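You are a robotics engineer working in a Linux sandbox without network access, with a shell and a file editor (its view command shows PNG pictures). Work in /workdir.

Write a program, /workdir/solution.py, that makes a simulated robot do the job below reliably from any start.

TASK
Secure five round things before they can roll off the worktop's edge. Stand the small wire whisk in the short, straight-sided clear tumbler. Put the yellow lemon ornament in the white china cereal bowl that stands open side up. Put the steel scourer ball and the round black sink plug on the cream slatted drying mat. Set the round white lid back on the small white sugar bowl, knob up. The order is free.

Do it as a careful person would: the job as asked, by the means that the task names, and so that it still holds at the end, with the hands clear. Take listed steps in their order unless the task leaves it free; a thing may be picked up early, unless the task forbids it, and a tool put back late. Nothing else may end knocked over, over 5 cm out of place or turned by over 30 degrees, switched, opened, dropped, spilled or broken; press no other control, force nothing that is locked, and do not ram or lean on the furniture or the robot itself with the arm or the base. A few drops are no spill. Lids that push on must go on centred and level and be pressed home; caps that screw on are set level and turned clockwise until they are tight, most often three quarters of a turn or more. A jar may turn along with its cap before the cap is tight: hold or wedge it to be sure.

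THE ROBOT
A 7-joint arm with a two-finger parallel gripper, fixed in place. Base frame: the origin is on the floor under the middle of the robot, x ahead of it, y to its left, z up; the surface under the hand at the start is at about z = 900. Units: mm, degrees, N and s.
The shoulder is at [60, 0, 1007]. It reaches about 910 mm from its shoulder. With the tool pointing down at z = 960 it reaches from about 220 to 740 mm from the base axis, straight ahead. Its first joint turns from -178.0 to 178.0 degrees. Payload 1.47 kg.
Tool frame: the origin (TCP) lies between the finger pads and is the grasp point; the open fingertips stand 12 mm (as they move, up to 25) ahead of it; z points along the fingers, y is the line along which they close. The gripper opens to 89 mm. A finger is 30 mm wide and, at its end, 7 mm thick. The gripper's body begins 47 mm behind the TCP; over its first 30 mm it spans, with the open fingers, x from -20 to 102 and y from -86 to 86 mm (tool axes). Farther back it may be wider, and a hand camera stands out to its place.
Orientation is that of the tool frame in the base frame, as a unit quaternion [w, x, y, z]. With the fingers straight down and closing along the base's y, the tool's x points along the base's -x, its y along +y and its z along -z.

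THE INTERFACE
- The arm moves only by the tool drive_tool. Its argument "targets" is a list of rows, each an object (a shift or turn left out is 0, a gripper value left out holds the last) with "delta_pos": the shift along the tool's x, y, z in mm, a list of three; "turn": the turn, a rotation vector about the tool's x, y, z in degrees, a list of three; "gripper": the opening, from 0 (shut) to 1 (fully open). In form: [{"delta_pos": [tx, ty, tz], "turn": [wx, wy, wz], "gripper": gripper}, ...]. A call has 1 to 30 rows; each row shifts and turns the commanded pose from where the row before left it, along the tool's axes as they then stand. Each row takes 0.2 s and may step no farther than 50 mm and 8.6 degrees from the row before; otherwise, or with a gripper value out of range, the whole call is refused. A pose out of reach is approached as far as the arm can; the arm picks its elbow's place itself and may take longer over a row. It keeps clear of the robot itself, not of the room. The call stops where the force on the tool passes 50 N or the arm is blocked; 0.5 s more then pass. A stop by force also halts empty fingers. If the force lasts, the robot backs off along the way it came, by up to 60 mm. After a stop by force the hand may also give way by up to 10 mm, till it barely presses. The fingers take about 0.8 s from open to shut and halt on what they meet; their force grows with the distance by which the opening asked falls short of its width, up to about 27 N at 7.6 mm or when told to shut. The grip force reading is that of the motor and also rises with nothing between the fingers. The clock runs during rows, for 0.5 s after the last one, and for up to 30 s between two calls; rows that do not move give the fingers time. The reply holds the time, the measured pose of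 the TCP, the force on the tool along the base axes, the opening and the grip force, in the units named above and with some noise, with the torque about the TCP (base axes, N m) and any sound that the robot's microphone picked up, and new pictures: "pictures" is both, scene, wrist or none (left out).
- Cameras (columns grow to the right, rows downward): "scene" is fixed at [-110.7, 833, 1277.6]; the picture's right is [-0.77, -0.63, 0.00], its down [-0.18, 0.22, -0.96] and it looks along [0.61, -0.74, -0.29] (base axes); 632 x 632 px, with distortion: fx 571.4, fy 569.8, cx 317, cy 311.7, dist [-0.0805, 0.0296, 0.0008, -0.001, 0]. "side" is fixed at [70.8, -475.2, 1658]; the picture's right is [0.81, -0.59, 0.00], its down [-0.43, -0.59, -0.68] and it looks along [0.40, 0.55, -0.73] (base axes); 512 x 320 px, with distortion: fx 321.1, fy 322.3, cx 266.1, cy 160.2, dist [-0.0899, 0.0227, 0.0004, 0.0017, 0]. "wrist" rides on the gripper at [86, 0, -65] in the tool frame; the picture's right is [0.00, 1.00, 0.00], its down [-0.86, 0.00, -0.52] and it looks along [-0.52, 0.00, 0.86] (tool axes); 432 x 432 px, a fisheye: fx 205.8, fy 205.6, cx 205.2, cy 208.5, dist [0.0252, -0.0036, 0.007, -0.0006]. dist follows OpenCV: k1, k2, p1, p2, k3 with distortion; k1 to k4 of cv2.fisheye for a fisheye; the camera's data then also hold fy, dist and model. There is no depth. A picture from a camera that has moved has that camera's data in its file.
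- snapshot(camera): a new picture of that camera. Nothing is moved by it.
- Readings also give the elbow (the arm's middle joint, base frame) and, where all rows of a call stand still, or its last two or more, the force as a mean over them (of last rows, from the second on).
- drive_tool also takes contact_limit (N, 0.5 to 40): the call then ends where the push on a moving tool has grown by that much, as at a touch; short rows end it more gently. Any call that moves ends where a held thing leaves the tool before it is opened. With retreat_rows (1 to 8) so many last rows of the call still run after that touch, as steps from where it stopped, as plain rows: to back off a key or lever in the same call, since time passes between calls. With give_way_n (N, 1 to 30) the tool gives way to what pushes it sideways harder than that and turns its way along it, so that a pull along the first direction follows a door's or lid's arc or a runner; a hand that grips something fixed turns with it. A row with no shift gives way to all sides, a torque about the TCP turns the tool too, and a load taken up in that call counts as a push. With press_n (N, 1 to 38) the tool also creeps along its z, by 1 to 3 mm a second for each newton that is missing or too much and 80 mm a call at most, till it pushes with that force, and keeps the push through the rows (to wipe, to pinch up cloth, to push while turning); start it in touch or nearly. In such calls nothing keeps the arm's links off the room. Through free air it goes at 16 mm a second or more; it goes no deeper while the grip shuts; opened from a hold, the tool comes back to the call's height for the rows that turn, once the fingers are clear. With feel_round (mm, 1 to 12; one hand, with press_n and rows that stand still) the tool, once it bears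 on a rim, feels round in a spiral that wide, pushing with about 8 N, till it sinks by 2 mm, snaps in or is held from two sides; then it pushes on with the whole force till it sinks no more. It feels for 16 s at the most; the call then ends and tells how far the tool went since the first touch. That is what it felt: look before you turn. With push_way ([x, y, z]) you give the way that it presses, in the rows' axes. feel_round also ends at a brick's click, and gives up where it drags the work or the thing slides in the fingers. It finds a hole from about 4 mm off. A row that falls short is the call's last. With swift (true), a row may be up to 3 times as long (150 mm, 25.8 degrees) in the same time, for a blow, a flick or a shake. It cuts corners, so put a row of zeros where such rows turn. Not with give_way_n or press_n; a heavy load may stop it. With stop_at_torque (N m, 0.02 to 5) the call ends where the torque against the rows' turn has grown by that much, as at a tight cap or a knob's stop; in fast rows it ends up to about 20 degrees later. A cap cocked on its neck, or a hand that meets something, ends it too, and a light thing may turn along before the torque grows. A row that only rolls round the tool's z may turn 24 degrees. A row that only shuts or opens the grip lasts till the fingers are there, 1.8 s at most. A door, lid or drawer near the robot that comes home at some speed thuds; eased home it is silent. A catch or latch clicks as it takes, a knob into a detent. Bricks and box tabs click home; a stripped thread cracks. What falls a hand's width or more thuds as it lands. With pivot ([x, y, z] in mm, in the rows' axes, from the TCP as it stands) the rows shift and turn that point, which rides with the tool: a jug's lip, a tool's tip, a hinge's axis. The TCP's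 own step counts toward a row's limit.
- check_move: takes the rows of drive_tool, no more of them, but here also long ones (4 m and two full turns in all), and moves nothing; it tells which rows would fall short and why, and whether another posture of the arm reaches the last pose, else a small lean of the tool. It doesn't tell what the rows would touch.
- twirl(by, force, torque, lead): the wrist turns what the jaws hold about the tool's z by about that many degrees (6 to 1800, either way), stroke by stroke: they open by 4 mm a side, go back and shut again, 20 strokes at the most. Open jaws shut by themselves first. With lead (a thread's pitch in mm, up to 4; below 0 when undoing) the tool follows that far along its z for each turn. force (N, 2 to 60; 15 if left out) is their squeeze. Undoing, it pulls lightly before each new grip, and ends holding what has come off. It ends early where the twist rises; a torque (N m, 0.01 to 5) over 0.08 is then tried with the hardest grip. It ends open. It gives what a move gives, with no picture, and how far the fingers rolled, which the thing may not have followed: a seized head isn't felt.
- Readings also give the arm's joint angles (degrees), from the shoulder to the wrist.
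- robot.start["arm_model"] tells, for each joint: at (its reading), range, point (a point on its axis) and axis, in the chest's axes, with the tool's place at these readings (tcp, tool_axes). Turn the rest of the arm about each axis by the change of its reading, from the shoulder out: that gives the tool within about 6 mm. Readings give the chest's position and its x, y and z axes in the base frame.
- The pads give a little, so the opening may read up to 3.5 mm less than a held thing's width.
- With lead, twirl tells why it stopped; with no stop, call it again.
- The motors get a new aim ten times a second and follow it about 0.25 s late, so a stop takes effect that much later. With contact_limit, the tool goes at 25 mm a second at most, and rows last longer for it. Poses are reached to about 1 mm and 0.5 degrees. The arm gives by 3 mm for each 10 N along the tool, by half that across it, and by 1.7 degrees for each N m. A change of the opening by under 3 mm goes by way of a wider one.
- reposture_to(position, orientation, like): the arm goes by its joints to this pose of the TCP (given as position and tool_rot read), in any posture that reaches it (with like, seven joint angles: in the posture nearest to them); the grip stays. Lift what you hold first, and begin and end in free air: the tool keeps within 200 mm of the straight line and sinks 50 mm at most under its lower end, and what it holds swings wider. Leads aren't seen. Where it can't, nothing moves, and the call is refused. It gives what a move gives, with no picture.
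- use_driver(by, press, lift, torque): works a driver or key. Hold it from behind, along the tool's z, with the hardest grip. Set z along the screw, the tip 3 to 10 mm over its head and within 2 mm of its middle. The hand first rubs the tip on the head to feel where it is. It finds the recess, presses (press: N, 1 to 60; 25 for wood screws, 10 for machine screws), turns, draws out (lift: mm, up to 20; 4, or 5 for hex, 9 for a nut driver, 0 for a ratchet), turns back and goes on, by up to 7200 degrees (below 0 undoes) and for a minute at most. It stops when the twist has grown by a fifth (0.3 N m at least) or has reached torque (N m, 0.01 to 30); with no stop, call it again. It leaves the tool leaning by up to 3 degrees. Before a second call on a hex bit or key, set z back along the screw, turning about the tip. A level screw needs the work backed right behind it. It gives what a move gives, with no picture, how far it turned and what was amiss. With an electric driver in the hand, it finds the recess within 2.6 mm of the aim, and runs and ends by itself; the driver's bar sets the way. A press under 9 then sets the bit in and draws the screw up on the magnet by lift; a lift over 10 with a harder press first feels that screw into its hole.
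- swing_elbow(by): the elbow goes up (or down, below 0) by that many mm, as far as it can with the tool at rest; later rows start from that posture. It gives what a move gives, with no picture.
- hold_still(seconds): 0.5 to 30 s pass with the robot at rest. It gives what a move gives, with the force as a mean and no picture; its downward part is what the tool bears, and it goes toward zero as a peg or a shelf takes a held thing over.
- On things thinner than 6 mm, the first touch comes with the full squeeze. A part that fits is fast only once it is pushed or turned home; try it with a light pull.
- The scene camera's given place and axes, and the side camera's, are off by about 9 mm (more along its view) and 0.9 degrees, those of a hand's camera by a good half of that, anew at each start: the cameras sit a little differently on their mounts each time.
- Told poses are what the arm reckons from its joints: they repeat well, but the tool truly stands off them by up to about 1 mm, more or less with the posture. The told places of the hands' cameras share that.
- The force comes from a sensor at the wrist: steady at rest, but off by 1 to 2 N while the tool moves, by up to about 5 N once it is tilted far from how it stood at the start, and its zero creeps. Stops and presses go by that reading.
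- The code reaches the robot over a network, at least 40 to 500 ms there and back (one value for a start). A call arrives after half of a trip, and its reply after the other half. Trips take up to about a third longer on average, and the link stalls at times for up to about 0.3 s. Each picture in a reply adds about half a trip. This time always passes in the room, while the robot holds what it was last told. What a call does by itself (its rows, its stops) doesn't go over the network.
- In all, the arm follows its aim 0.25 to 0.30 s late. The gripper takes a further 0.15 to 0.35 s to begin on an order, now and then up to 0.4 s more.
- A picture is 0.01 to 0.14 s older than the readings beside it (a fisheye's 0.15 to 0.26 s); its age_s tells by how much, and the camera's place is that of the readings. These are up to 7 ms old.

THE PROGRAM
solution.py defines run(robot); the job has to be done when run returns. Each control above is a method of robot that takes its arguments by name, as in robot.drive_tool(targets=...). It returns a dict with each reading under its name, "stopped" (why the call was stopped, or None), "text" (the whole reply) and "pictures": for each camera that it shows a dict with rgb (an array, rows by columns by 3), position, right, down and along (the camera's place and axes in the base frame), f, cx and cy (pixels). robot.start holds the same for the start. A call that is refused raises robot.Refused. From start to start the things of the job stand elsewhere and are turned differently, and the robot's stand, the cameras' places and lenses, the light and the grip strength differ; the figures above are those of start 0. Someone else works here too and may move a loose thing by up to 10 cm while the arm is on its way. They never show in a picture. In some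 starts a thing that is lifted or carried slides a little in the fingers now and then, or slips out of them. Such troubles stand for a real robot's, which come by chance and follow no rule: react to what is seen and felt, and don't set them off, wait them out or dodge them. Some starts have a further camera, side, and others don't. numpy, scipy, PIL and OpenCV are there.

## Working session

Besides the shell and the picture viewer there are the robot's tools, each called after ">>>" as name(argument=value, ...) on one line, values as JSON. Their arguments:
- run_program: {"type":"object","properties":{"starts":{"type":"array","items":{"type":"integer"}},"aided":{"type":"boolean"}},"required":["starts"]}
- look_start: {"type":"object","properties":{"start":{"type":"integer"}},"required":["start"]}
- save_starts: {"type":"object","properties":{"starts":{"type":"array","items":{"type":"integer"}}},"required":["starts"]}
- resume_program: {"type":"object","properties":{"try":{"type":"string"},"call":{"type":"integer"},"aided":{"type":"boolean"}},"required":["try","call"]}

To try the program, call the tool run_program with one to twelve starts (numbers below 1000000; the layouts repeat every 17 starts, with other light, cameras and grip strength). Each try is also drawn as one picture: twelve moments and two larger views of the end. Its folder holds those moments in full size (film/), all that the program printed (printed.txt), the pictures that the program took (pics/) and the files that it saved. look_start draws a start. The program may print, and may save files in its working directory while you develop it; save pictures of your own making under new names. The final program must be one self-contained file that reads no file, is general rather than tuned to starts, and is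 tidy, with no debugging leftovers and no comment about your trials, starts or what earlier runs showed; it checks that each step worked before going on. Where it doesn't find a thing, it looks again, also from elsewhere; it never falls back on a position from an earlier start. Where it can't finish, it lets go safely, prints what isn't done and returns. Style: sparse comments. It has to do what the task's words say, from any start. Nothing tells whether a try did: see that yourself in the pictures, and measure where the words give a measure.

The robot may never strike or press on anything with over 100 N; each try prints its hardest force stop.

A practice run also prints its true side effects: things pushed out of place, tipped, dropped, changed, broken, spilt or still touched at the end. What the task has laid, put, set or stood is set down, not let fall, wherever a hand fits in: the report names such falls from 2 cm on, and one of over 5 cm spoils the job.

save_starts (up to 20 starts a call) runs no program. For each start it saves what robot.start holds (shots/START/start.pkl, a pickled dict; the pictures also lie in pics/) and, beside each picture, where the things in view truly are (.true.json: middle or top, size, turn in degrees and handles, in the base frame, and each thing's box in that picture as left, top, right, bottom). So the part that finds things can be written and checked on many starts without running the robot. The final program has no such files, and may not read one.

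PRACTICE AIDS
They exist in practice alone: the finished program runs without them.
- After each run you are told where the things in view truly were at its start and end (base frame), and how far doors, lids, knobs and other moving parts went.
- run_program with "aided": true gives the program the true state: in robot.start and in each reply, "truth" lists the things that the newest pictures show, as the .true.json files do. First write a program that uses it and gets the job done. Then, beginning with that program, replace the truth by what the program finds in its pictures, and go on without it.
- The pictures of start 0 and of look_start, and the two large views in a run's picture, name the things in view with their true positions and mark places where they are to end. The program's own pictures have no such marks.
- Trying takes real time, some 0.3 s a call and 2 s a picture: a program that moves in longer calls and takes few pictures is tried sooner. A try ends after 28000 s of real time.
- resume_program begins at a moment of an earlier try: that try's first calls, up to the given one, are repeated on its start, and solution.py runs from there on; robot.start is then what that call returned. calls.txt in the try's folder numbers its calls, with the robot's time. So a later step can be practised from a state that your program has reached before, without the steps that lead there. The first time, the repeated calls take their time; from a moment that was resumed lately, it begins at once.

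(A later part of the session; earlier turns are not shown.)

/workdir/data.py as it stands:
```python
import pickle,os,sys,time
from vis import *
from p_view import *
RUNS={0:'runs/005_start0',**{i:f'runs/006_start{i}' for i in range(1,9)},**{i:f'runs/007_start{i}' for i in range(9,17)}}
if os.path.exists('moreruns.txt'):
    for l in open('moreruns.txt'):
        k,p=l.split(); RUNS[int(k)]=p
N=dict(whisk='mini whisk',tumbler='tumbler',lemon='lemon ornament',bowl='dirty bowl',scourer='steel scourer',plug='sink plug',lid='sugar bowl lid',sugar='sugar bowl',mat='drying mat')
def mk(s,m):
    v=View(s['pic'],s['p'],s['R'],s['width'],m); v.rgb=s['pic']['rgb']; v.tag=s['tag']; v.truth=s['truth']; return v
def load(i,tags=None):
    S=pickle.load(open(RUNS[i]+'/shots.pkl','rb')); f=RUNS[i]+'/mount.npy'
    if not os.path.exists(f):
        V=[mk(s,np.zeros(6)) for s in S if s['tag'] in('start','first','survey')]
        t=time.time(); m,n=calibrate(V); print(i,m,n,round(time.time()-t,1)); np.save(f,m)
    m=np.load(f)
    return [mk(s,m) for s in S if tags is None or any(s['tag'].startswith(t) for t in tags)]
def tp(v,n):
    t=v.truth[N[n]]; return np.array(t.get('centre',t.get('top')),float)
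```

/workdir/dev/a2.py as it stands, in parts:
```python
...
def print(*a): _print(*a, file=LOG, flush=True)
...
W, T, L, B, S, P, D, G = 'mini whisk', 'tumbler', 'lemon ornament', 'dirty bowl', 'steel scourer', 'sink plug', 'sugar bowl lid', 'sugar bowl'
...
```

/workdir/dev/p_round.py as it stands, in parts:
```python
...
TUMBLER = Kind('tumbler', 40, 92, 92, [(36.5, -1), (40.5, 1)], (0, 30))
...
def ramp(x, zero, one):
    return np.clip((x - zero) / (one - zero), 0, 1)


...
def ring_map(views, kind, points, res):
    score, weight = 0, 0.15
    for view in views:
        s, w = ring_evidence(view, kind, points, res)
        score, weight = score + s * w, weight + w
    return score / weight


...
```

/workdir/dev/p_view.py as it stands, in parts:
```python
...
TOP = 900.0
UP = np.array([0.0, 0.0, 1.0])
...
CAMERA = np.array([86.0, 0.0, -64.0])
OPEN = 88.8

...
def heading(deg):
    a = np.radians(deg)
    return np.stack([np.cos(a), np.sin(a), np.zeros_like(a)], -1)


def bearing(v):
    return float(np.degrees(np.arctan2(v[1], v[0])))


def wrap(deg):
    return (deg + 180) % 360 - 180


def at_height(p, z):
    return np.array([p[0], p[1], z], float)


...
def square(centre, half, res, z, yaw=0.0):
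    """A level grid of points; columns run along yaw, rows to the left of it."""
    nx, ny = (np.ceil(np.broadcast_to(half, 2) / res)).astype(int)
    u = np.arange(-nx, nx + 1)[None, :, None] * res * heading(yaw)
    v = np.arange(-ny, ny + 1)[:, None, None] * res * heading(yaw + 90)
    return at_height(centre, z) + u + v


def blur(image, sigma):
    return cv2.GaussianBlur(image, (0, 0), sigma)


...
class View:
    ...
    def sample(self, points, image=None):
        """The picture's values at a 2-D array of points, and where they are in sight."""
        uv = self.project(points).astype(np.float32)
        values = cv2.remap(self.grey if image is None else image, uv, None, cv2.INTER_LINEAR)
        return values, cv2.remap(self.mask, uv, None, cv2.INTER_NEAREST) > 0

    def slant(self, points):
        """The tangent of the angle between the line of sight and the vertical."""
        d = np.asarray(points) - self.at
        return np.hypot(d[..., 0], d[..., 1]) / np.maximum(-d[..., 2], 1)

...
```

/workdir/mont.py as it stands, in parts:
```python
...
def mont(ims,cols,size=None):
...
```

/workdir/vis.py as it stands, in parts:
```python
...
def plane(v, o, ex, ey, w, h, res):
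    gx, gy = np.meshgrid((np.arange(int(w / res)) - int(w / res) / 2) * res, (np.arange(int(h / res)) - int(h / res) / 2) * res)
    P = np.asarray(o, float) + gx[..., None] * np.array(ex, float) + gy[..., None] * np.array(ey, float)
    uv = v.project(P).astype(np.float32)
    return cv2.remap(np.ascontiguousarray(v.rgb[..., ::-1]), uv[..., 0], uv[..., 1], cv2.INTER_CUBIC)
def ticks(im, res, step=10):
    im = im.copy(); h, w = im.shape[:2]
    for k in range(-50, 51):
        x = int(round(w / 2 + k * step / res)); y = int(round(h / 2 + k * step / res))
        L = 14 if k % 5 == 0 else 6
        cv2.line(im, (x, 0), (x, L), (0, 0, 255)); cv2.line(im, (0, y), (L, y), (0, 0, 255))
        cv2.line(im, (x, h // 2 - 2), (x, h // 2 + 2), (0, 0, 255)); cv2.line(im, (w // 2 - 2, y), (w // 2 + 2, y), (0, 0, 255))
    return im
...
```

View /workdir/v/a.png

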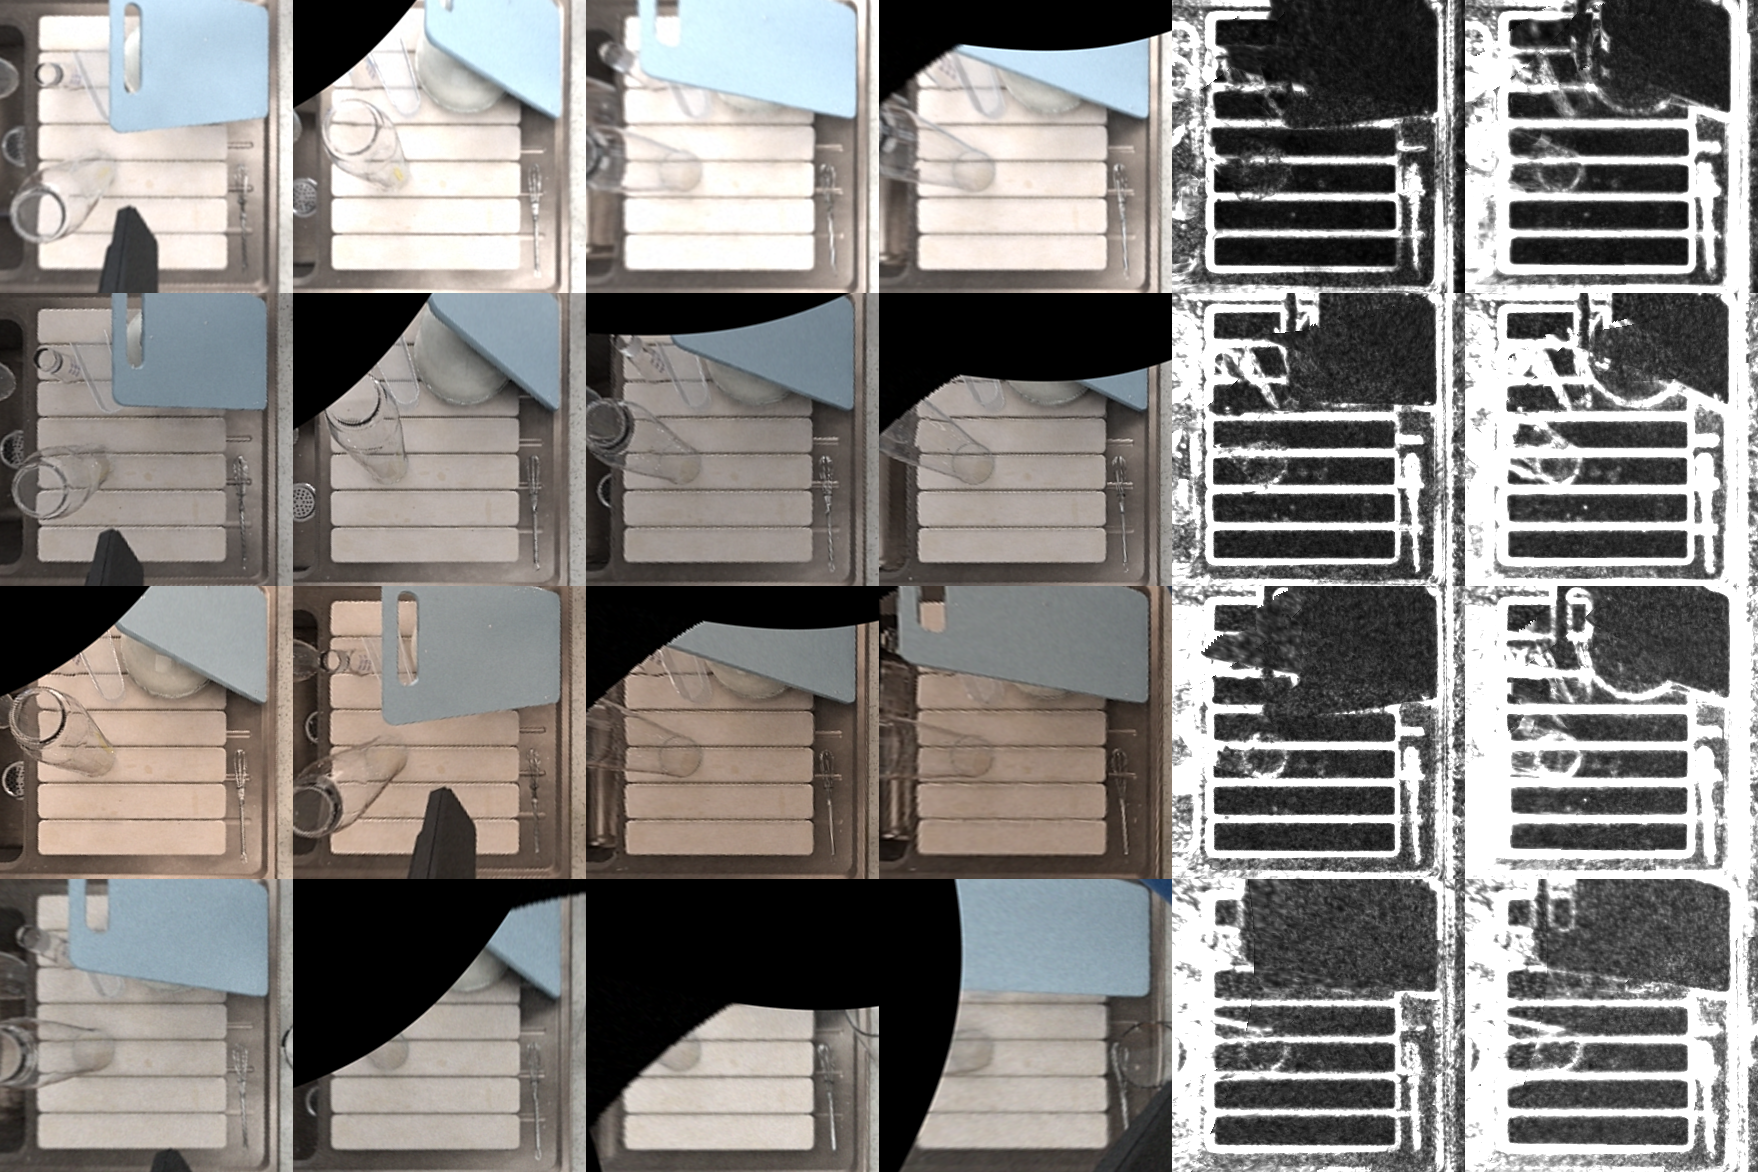

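```bash
cd /workdir; cat > dev/p_room.py <<'EOF'
from p_whisk import *


# ---------------------------------------------------------------- worktop, mat and clutter

def mosaic(views, points, images):
    """The views' images blended on a level grid, favouring those taken from overhead."""
    total, weight = 0, 1e-6
    for view, image in zip(views, images):
        value, seen = view.sample(points, image)
        w = seen / (1 + view.slant(points) ** 2) ** 3
        total, weight = total + value * w, weight + w
    return (total / weight).astype(np.float32), weight > 1e-3


def front_edge(views):
    """The heading from the robot square onto the worktop's front edge, and the distance to it."""
    points = square([0, 0], 800, 4, TOP)
    wood = [ramp(v.log[..., 0] - v.log[..., 2], 0.25, 0.45) + ramp(v.grey, -0.4, -0.8) for v in views]
    floor, seen = mosaic(views, points, [np.minimum(w, 1) for w in wood])
    floor, xy = floor[seen], points[seen]
    best = (0, 0.0, 0.0)
    for yaw in np.arange(-100, 100, 0.5):
        bins = np.clip(xy @ heading(yaw) / 4, 0, 200).astype(int)
        profile = np.bincount(bins, floor, 201) / (np.bincount(bins, None, 201) + 30)
        step = np.convolve(profile, [-1, -1, -1, 1, 1, 1], 'same')[30:170]
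        best = max(best, (step.max(), yaw, 4.0 * (30 + step.argmax())))
    return best[1:]


def find_mat(views, points, res):
    """The cells of a grid, laid out along the worktop, that show bare slats."""
    points = points + MAT_HEIGHT * UP
    grey, seen = mosaic(views, points, [v.grey for v in views])
    blue, _ = mosaic(views, points, [v.log[..., 2] - v.log[..., 0] for v in views])
    pitch, side = SLAT_PITCH / res, round(7 / res)
    best = (0, None)
    for axis in (0, 1):
        gap = np.minimum(np.roll(grey, side, axis), np.roll(grey, -side, axis))
        gap = np.clip(gap - grey, 0, 0.06) * (gap > -0.4) * seen
        gap = ndimage.maximum_filter1d(ndimage.uniform_filter1d(gap, int(150 / res), 1 - axis), 3, axis)
        comb = np.min([np.roll(gap, round(k * pitch), axis) for k in (-0.5, 0.5, -1.5)], 0)
        comb -= np.maximum(gap, np.roll(gap, round(-pitch), axis))
        best = max(best, (comb.max(), np.unravel_index(comb.argmax(), comb.shape)), key=lambda b: b[0])
    score, seed = best
    if score < 0.012:
        return None
    bare = (grey > blur(grey, 3)[seed] - 0.17) & (blue < 0.04) & seen
    bare = ndimage.binary_opening(ndimage.binary_closing(bare, np.ones((2 * side, 2 * side))), np.ones((15, 15)))
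    labels, _ = ndimage.label(bare)
    return labels == labels[seed] if labels[seed] else None


def coloured_things(views, points):
    """Posts (x, y, radius, top) that cover whatever is tall and coloured, by carving away what the views see through."""
    logs = [blur(view.log, 1.0) for view in views]
    vivid = [(log[..., 2] - log[..., 0] > 0.1) | (log[..., 1] - log[..., 0] > 0.15) for log in logs]
    solid = [v | (log.mean(2) < -0.9) for v, log in zip(vivid, logs)]
    top, standing = np.zeros(points.shape[:2]), np.ones(points.shape[:2], bool)
    for h in range(50, 250, 10):
        for_, against = 0, 0
        for view, image in zip(views, vivid if h == 50 else solid):
            value, seen = view.sample(points + h * UP, image.astype(np.float32))
            for_, against = for_ + seen * value, against + seen * (1 - value)
        standing &= (for_ >= 1.5) & (for_ > 2 * against) if h == 50 else against <= 0.25 * for_
        top[standing] = TOP + h + 10
    return [(x, y, 8.0, z) for (x, y, _), z in zip(points[top > 0], top[top > 0])]


def other_glasses(views, points, res):
    """Posts for the glasses that stand on a patch, found by their rims."""
    best = np.zeros(points.shape[:2] + (3,))
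    for radius in (28, 32, 36):
        rim = TUMBLER._replace(radius=radius + 2, edges=[(radius - 2.5, -1), (radius + 2.5, 1)], face=(0, 20))
        for h in range(70, 200, 8):
            score = ring_map(views, rim, points + h * UP, res)
            best[score > best[..., 0], 1:] = radius, h
            best[..., 0] = np.maximum(best[..., 0], score)
    return best
EOF
sed -i 's/^OPEN = 88.8/OPEN = 88.8\nMAT_HEIGHT, SLAT_PITCH = 13.0, 55.0/' dev/p_view.py
cat > t15.py <<'EOF'
from data import *
from p_room import *
ims=[]
for i in range(17):
    S=pickle.load(open(RUNS[i]+'/shots.pkl','rb')); t0=time.time()
    y0,e0=front_edge([mk(s,np.zeros(6)) for s in S[:2]])
    V=load(i,['first','survey']); th=V[-1].truth['drying mat']['yaw']+90; mat=tp(V[-1],'mat')
    y,e=front_edge(V)
    P=square(heading(y)*(e+290),(330,900),2,TOP,y); t1=time.time()
    M=find_mat(V,P,2); q=P[M]-mat; u=q@heading(th); v=q@heading(th+90); t2=time.time()
    C=coloured_things(V,P[::4,::4]); t3=time.time()
    Q=square(P[M].mean(0),200,3,TOP,y); G=other_glasses(V,Q,3); a=np.unravel_index(G[...,0].argmax(),G.shape[:2]); g=Q[a]-mat
    far=np.linalg.norm(Q-Q[a],axis=2)>45; b=np.unravel_index((G[...,0]*far).argmax(),far.shape); g2=Q[b]-mat
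    print(i,'edge',wrap(y0-th),round(e0-mat@heading(th)),wrap(y-th),round(e-mat@heading(th)),'mat',np.array([u.min(),u.max(),v.min(),v.max()]).round(),'glass',G[a],round(g@heading(th)),round(g@heading(th+90)),G[b],round(g2@heading(th)),round(g2@heading(th+90)),np.diff([t0,t1,t2,t3,time.time()]).round(1))
    g,_=mosaic(V,P,[v.grey for v in V]); im=cv2.cvtColor((np.exp(g)*200).clip(0,255).astype(np.uint8),cv2.COLOR_GRAY2BGR); im[...,0][M]=100
    for x,yy,r,z in C:
        d=np.array([x,yy,TOP])-P[0,0]; cv2.circle(im,(int(d@heading(y)/2),int(d@heading(y+90)/2)),2,tuple(int(k) for k in cv2.applyColorMap(np.uint8([[z-TOP]]),cv2.COLORMAP_JET)[0,0]),-1)
    ims.append(cv2.resize(np.ascontiguousarray(im.transpose(1,0,2)[::-1,::-1]),None,fx=0.66,fy=0.66,interpolation=cv2.INTER_AREA))
cv2.imwrite('v/a.png',mont(ims,3))
EOF
python t15.py
```

```text
0 edge -0.5 -314 0.0 -302 mat [-184.   34. -118.  162.] glass [  0.21  28.   198.  ] -49 -22 [  0.19  28.   126.  ] 38 20 [1.2 0.6 0.3 5.2]
1 edge -1.5 -321 0.0 -301 mat [-183.  195. -117.  165.] glass [  0.23  28.   158.  ] 40 30 [  0.21  32.   110.  ] 121 63 [1.3 0.6 0.3 5.2]
2 edge -0.5 -308 0.0 -300 mat [-182.  196. -119.  161.] glass [  0.22  28.   198.  ] 36 8 [ 0.21 36.   70.  ] 93 98 [1.1 0.5 0.3 5.1]
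3 edge -0.5 -302 0.0 -302 mat [-182.  196. -120.  162.] glass [  0.25  28.   198.  ] 32 22 [  0.22  28.   150.  ] -178 223 [1.  0.6 0.3 5.4]
4 edge -0.5 -301 0.0 -301 mat [-183.  197. -116.  166.] glass [ 0.23 28.   70.  ] -43 153 [ 0.22 28.   78.  ] -46 96 [1.  0.5 0.3 5. ]
5 edge 0.0 -302 0.0 -302 mat [-182.   32. -118.  162.] glass [ 0.19 28.   70.  ] -110 -114 [  0.18  36.   182.  ] -140 -9 [1.1 0.6 0.3 5. ]
6 edge -0.5 -306 0.0 -302 mat [-182.   86. -120.  162.] glass [  0.25  32.   190.  ] 69 6 [  0.22  32.   182.  ] -135 -75 [1.  0.5 0.3 4.7]
7 edge 0.5 -306 0.0 -298 mat [-182.  196. -118.  162.] glass [  0.22  36.   150.  ] 61 38 [  0.22  28.   198.  ] 97 -4 [0.9 0.5 0.3 4.9]
8 edge -1.0 -300 0.5 -304 mat [-185.  112. -117.  165.] glass [  0.23  28.   150.  ] 20 21 [  0.23  28.   118.  ] -43 56 [1.1 0.5 0.3 5.1]
9 edge 0.0 -302 0.0 -302 mat [-184.   28. -118.  162.] glass [  0.24  36.   174.  ] 100 10 [  0.19  28.   142.  ] -38 85 [0.9 0.5 0.3 4.8]
10 edge -0.5 -303 0.0 -299 mat [-181.   51. -118.  162.] glass [  0.2  32.  174. ] 5 -28 [ 0.18 28.   70.  ] 11 86 [0.9 0.5 0.2 4.7]
11 edge -0.5 -304 0.0 -304 mat [-184.  192. -119.  163.] glass [  0.23  28.   142.  ] 56 39 [ 0.22 36.   78.  ] 65 84 [1.  0.5 0.3 4.8]
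12 edge 0.0 -304 0.0 -300 mat [-182.  196. -118.  162.] glass [  0.22  28.   166.  ] -196 213 [  0.21  28.   150.  ] -37 81 [0.9 0.5 0.3 5.3]
13 edge 0.0 -306 0.0 -306 mat [-184.  192. -118.  162.] glass [  0.27  28.   166.  ] -37 53 [ 0.26 28.   78.  ] -43 113 [0.9 0.5 0.3 4.7]
14 edge 0.0 -304 0.0 -300 mat [-182.  196. -117.  163.] glass [  0.23  36.   166.  ] 33 28 [  0.21  36.   190.  ] 96 10 [0.9 0.5 0.3 5.2]
15 edge -0.5 -298 0.0 -302 mat [-184.  194. -120.  162.] glass [  0.26  32.   190.  ] 69 8 [  0.2  28.  150. ] -39 80 [1.  0.6 0.3 5.3]
16 edge 0.0 -301 0.0 -305 mat [-183.  113. -118.  162.] glass [  0.27  32.   182.  ] 7 -12 [  0.22  32.   174.  ] -191 -96 [1.2 0.7 0.4 5.6]
```

View /workdir/v/a.png

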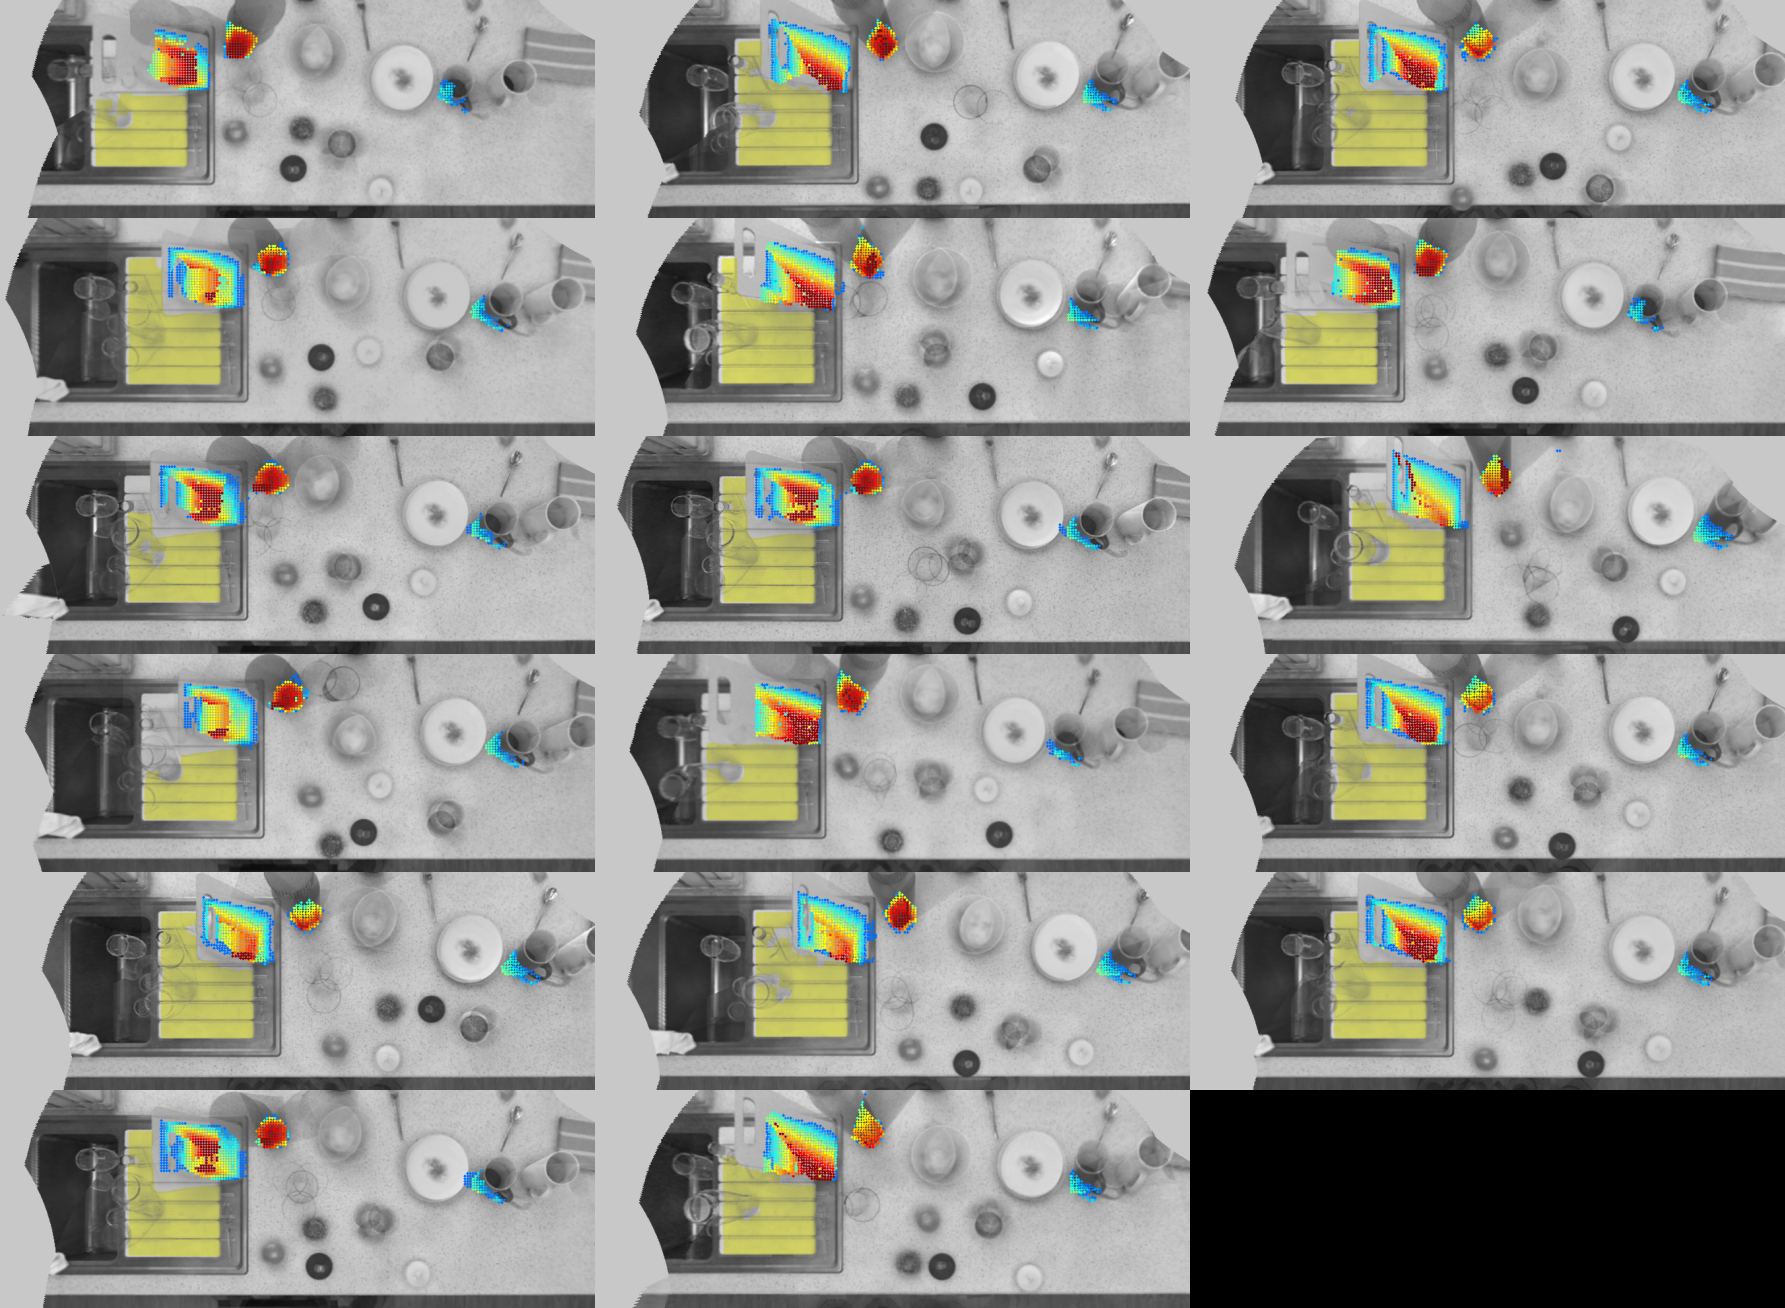

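```bash
cd /workdir; cat > t16.py <<'EOF'
from data import *
from p_room import *
ims=[]
for i in (3,12,7,16,0,9):
    V=load(i,['first','survey']); th=V[-1].truth['drying mat']['yaw']+90; mat=tp(V[-1],'mat'); c=at_height(mat-36*heading(th)+81*heading(th+90),1046)
    vs=sorted(V,key=lambda v:v.slant(c))[:4]
    for v in vs: ims.append(ticks(plane(v,c,heading(th-90),-heading(th),140,140,0.64),0.64))
cv2.imwrite('v/a.png',mont(ims,8))
EOF
python t16.py
```

```text
(no output)
```

View /workdir/v/a.png

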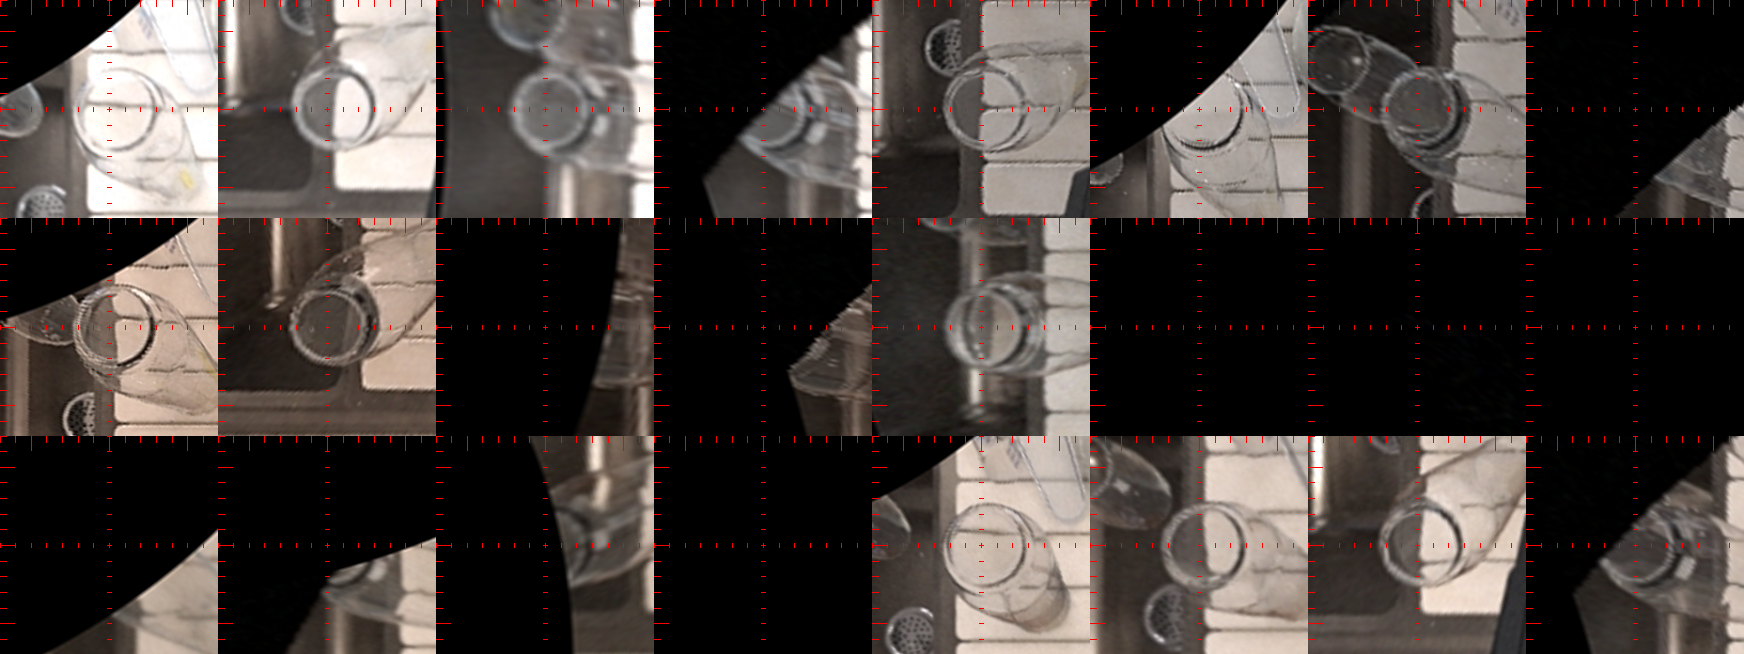

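```bash
cd /workdir; cat > t17.py <<'EOF'
from data import *
from p_room import *
ims=[]
T=lambda a:np.ascontiguousarray(np.swapaxes(a,0,1)[::-1,::-1])
for i in range(17):
    V=load(i,['first','survey']); th=V[-1].truth['drying mat']['yaw']+90; mat=tp(V[-1],'mat'); c=at_height(mat,913)
    P=square(c,220,2,913,th); tot=0; W=1e-6
    for v in V:
        g,seen=v.sample(P); g=blur(g,1.5); e=np.abs(np.gradient(g,2,axis=0))
        w=ndimage.binary_erosion(seen,iterations=4)/(1+v.slant(P)**2)**3
        tot=tot+np.minimum(e,0.006)*w; W=W+w
    E=blur((tot/W).astype(np.float32),4)
    ims.append(cv2.applyColorMap(T((E*255/0.004).clip(0,255).astype(np.uint8)),cv2.COLORMAP_JET))
    f=lambda u,v:E[110+v//2,110+u//2]*1000
    print(i,np.round([f(-130,-60),f(-130,40),f(-40,-60),f(-45,-15),f(-40,55),f(-40,81),f(-65,81)],1))
cv2.imwrite('v/a.png',mont(ims,6,(300,300)))
EOF
python t17.py
```

```text
0 [1.4 1.3 1.1 1.1 4.3 2.8 2.8]
1 [1.2 1.3 1.  1.1 4.3 2.9 2.9]
2 [1.3 1.4 0.8 1.  4.3 2.7 2.9]
3 [0.9 1.1 0.9 0.9 3.9 2.8 3. ]
4 [1.3 1.6 0.8 1.  4.3 3.7 3.5]
5 [1.  1.1 1.  1.1 3.6 2.4 3. ]
6 [1.6 1.7 1.  1.1 4.  3.1 4.1]
7 [1.8 2.  1.  1.2 4.2 2.5 3.9]
8 [1.2 1.8 1.  0.9 5.2 4.2 3.8]
9 [1.3 1.9 0.9 1.1 5.1 4.1 4. ]
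10 [1.  1.2 0.8 1.  4.3 2.6 2.8]
11 [1.6 1.4 0.9 1.  4.  3.1 3. ]
12 [1.5 1.2 1.  1.1 4.2 3.3 3.1]
13 [1.  1.6 0.9 1.  4.3 2.6 3.7]
14 [0.9 1.5 0.7 0.9 3.9 2.4 3. ]
15 [1.6 1.3 1.  0.9 4.5 3.4 3.8]
16 [1.  1.6 1.3 1.2 3.6 2.7 3.4]
```

View /workdir/v/a.png

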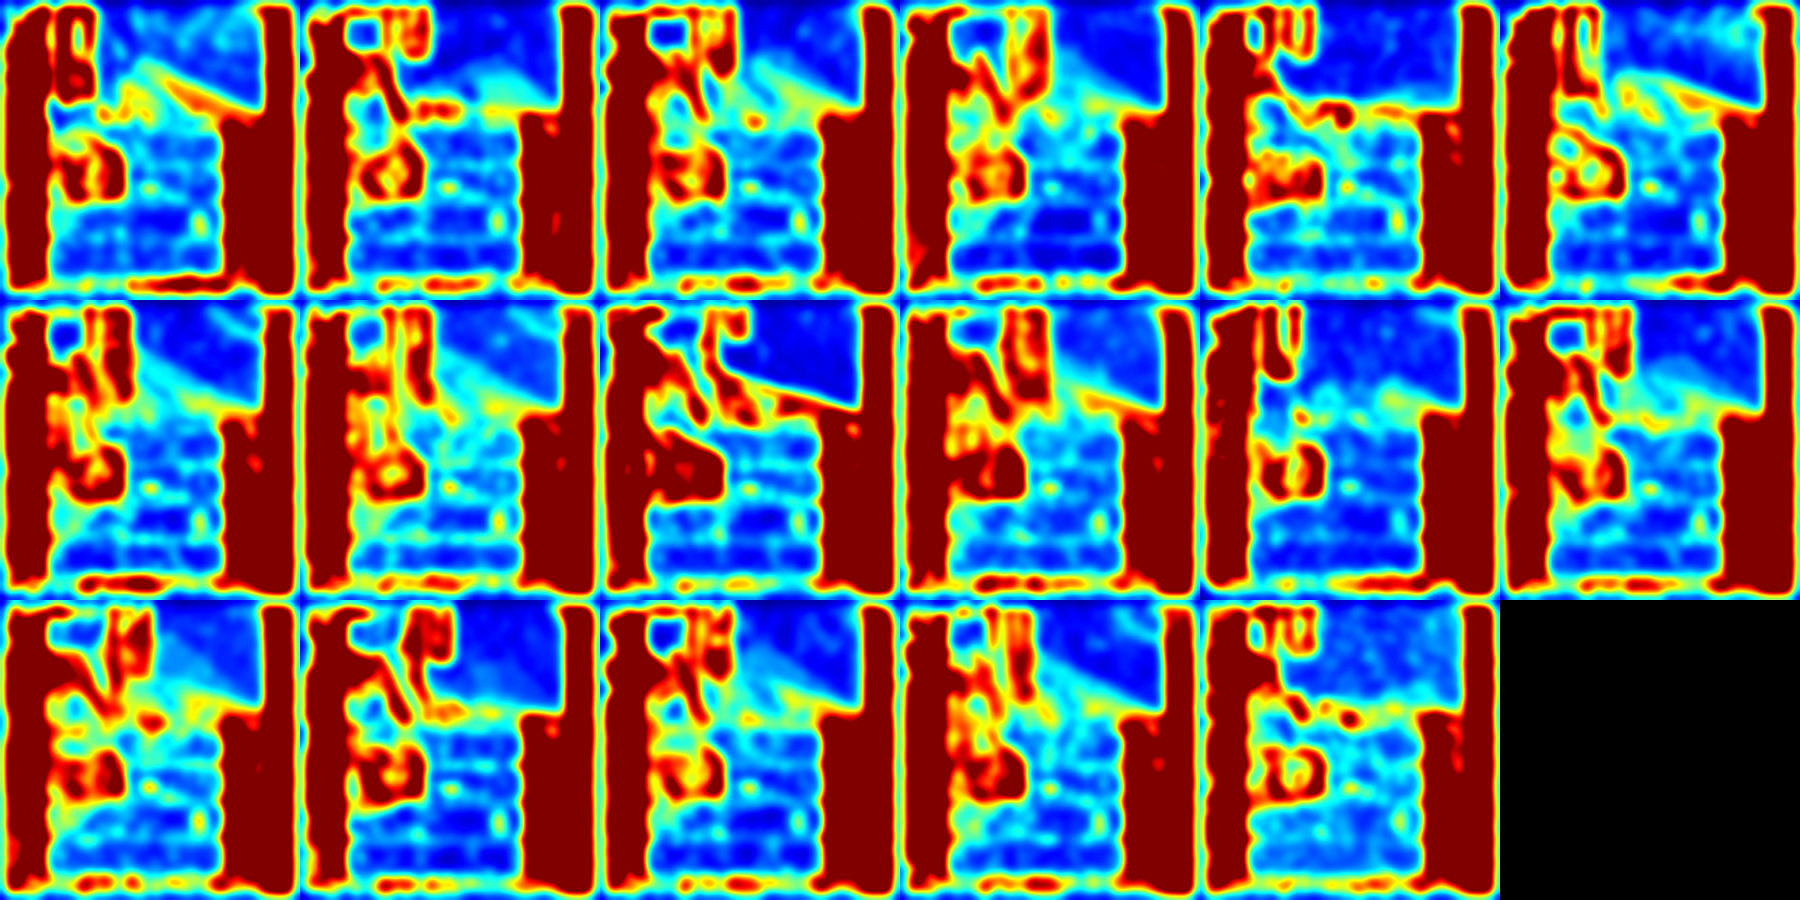

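```bash
cd /workdir; cat > t18.py <<'EOF'
from data import *
ims=[]
for i in range(17):
    V=load(i); row=[]
    for tag in('held whisk','dest whisk','down whisk'):
        v=[v for v in V if v.tag==tag][-1]; t=v.truth['mini whisk']
        row+=[(v.tool_axes.T@(tp(v,'whisk')-v.tcp)).round(1),t.get('tilt')]
    v=[v for v in V if v.tag=='final'][-1]; e=tp(v,'whisk')-tp(v,'tumbler'); d=[v for v in V if v.tag=='down whisk'][-1]
    print(i,*row,'end',round(np.hypot(*e[:2])),round(wrap(bearing(e)-bearing(tp(d,'whisk')-tp(d,'tumbler')))),tp(v,'whisk')[2],v.truth['mini whisk'].get('tilt'))
    if i in(3,12):
        for tag in('held whisk','dest whisk','down whisk','after whisk','after2 whisk','held sugar bowl lid','dest sugar bowl lid','above sugar bowl lid','after2 sugar bowl lid','after2 lemon ornament'):
            ims.append([v for v in V if v.tag==tag][-1].rgb[...,::-1])
cv2.imwrite('v/a.png',mont(ims,5,(360,360)))
EOF
python t18.py; grep -h -A12 "== steel" runs/007_start9/log.txt | cut -c1-170; grep -h " grip 42" runs/00[67]*/log.txt | cut -c1-40 | tr '\n' ';'
```

```text
0 [22.3 -1.  43.4] 3 [20.3 -0.7 43.3] 62 [20.8 -0.3 42.5] 61 end 25 -7 983.0 51
1 [20.5  0.2 43.3] 3 [20.9 -1.3 43.2] 62 [21.8 -1.2 43.3] 62 end 25 -8 982.0 51
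2 [21.8 -0.3 44.3] 3 [21.5 -0.1 43.8] 62 [21.6 -0.1 44.2] 62 end 25 7 982.0 51
3 [21.8 -0.7 44.3] 3 [19.1  0.7 46.5] 66 [19.9  1.  45.7] 66 end 25 -2 982.0 51
4 [22.3  0.7 44.6] 3 [22.6 -0.7 44. ] 62 [23.1 -1.3 44. ] 62 end 25 8 982.0 51
5 [22.1 -1.2 44.1] 3 [20.8 -0.1 45. ] 62 [21.3  0.2 44.6] 62 end 25 -8 982.0 51
6 [22.4 -0.4 44.3] 3 [22.  -1.  43.9] 62 [22.  -0.5 44.1] 62 end 26 -6 982.0 51
7 [23.  -0.8 43.5] 3 [22.2 -1.2 44. ] 62 [22.  -0.5 43.8] 62 end 26 9 982.0 51
8 [21.7  1.5 44.7] 3 [21.4 -0.9 44.8] 63 [22.  -0.6 44. ] 62 end 25 -1 983.0 51
9 [22.2  0.3 43.9] 3 [22.4 -0.1 44.6] 62 [22.3  0.4 44. ] 61 end 25 -1 982.0 51
10 [21.5 -0.3 44.2] 3 [22.1  0.5 44.3] 62 [21.8  0.2 44. ] 62 end 25 2 983.0 51
11 [22.9 -0.3 44.1] 3 [22.  -0.1 45.3] 62 [21.9  0.  44.8] 62 end 25 -3 982.0 51
12 [22.1 -0.7 43.9] 3 [22.4 -0.6 44.4] 62 [21.9 -0.1 43.8] 61 end 25 -6 982.0 51
13 [22.5 -0.1 44.7] 3 [21.1  0.3 44.2] 62 [21.6  0.2 44.8] 62 end 26 8 982.0 51
14 [22.2 -0.4 44.7] 3 [21.9  0.3 45. ] 62 [22.7  0.3 44.5] 61 end 26 -3 983.0 51
15 [23.   0.2 43.7] 3 [20.  -0.8 46.3] 66 [20.7 -0.2 45.9] 66 end 25 -2 983.0 51
16 [21.2  0.  44.5] 3 [22.   0.6 45. ] 62 [21.8  0.5 44.1] 61 end 26 -17 983.0 53
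== steel scourer 0
 lean 0 roll 0 328 145
 grip 88.8 88.8 0.1 [0.5, -0.8, -0.1]  
 go 192.4 [ 333.  -103.  1081.6] err [-1.2  0.9  0.6] 0.2 F [0.4, -0.1, -0.1] w 88.8 J [-2, -37, -12, 130, -7, 86, 8]  
 go 193.2 [ 333. -103. 1050.] err [-0.5  1.1  0. ] 0.2 F [0.2, -0.1, -0.3] w 88.8 J [-3, -38, -12, 135, -7, 82, 8]  
 go 195.3 [ 333.  -103.   983.6] err [-0.6  0.1  0.1] 0.2 F [0.2, -0.2, -0.2] w 88.8 J [-4, -37, -13, 146, -8, 71, 8]  
 go 199.1 [ 333.  -103.   928.6] err [-0.3  0.2  0.1] 0.2 F [0.5, -0.5, 0.0] w 88.8 J [-4, -35, -15, 153, -9, 60, 8]  
 true steel scourer [333.0, -103.0, 917.0] 85.0 0 [900.0, 935.0] [74.0, 74.0, 35.0]
 grip 42 45.3 10.6 [0.1, -0.3, 2.6]  
 true steel scourer [333.0, -103.0, 916.0] None None None None
 go 203.2 [ 333.  -103.   988.6] err [-0.3  0.4  1. ] 0.2 F [0.0, -0.3, -0.3] w 45.3 J [-4, -38, -13, 145, -8, 72, 8]  
 true steel scourer [333.0, -102.0, 973.0] None None None None
 in hand [-0.  -0.8 16.2]
 grip 42 44.8 10.9 [-0.1, 0.0, 3.0]  ; grip 42 45.1 10.0 [-0.4, -0.1, 3.2]  ; grip 42 45.3 10.7 [0.0, -0.2, 3.7]  ; grip 42 45.5 10.6 [0.3, -0.2, 2.9]  ; grip 42 44.8 10.2 [-0.3, -0.2, 2.8]  ; grip 42 44.0 10.2 [-0.7, 0.3, 3.2]  ; grip 42 43.2 10.3 [0.1, -0.6, 3.7]  ; grip 42 44.8 9.1 [-0.4, 0.0, 2.6]  ; grip 42 44.5 10.2 [0.6, 0.0, 2.7]  ; grip 42 44.0 9.9 [0.2, 0.2, 3.0]  ; grip 42 45.1 10.0 [-0.1, 0.5, 2.1]  ; grip 42 44.4 9.4 [-0.2, 0.1, 2.6]  ; grip 42 44.5 9.4 [0.1, 0.4, 2.9]  ; grip 42 45.2 9.3 [-0.7, 0.2, 3.3]  ; grip 42 44.0 11.4 [0.8, 0.5, 2.8]  ; grip 42 45.3 10.6 [0.1, -0.3, 2.6]  ;
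```

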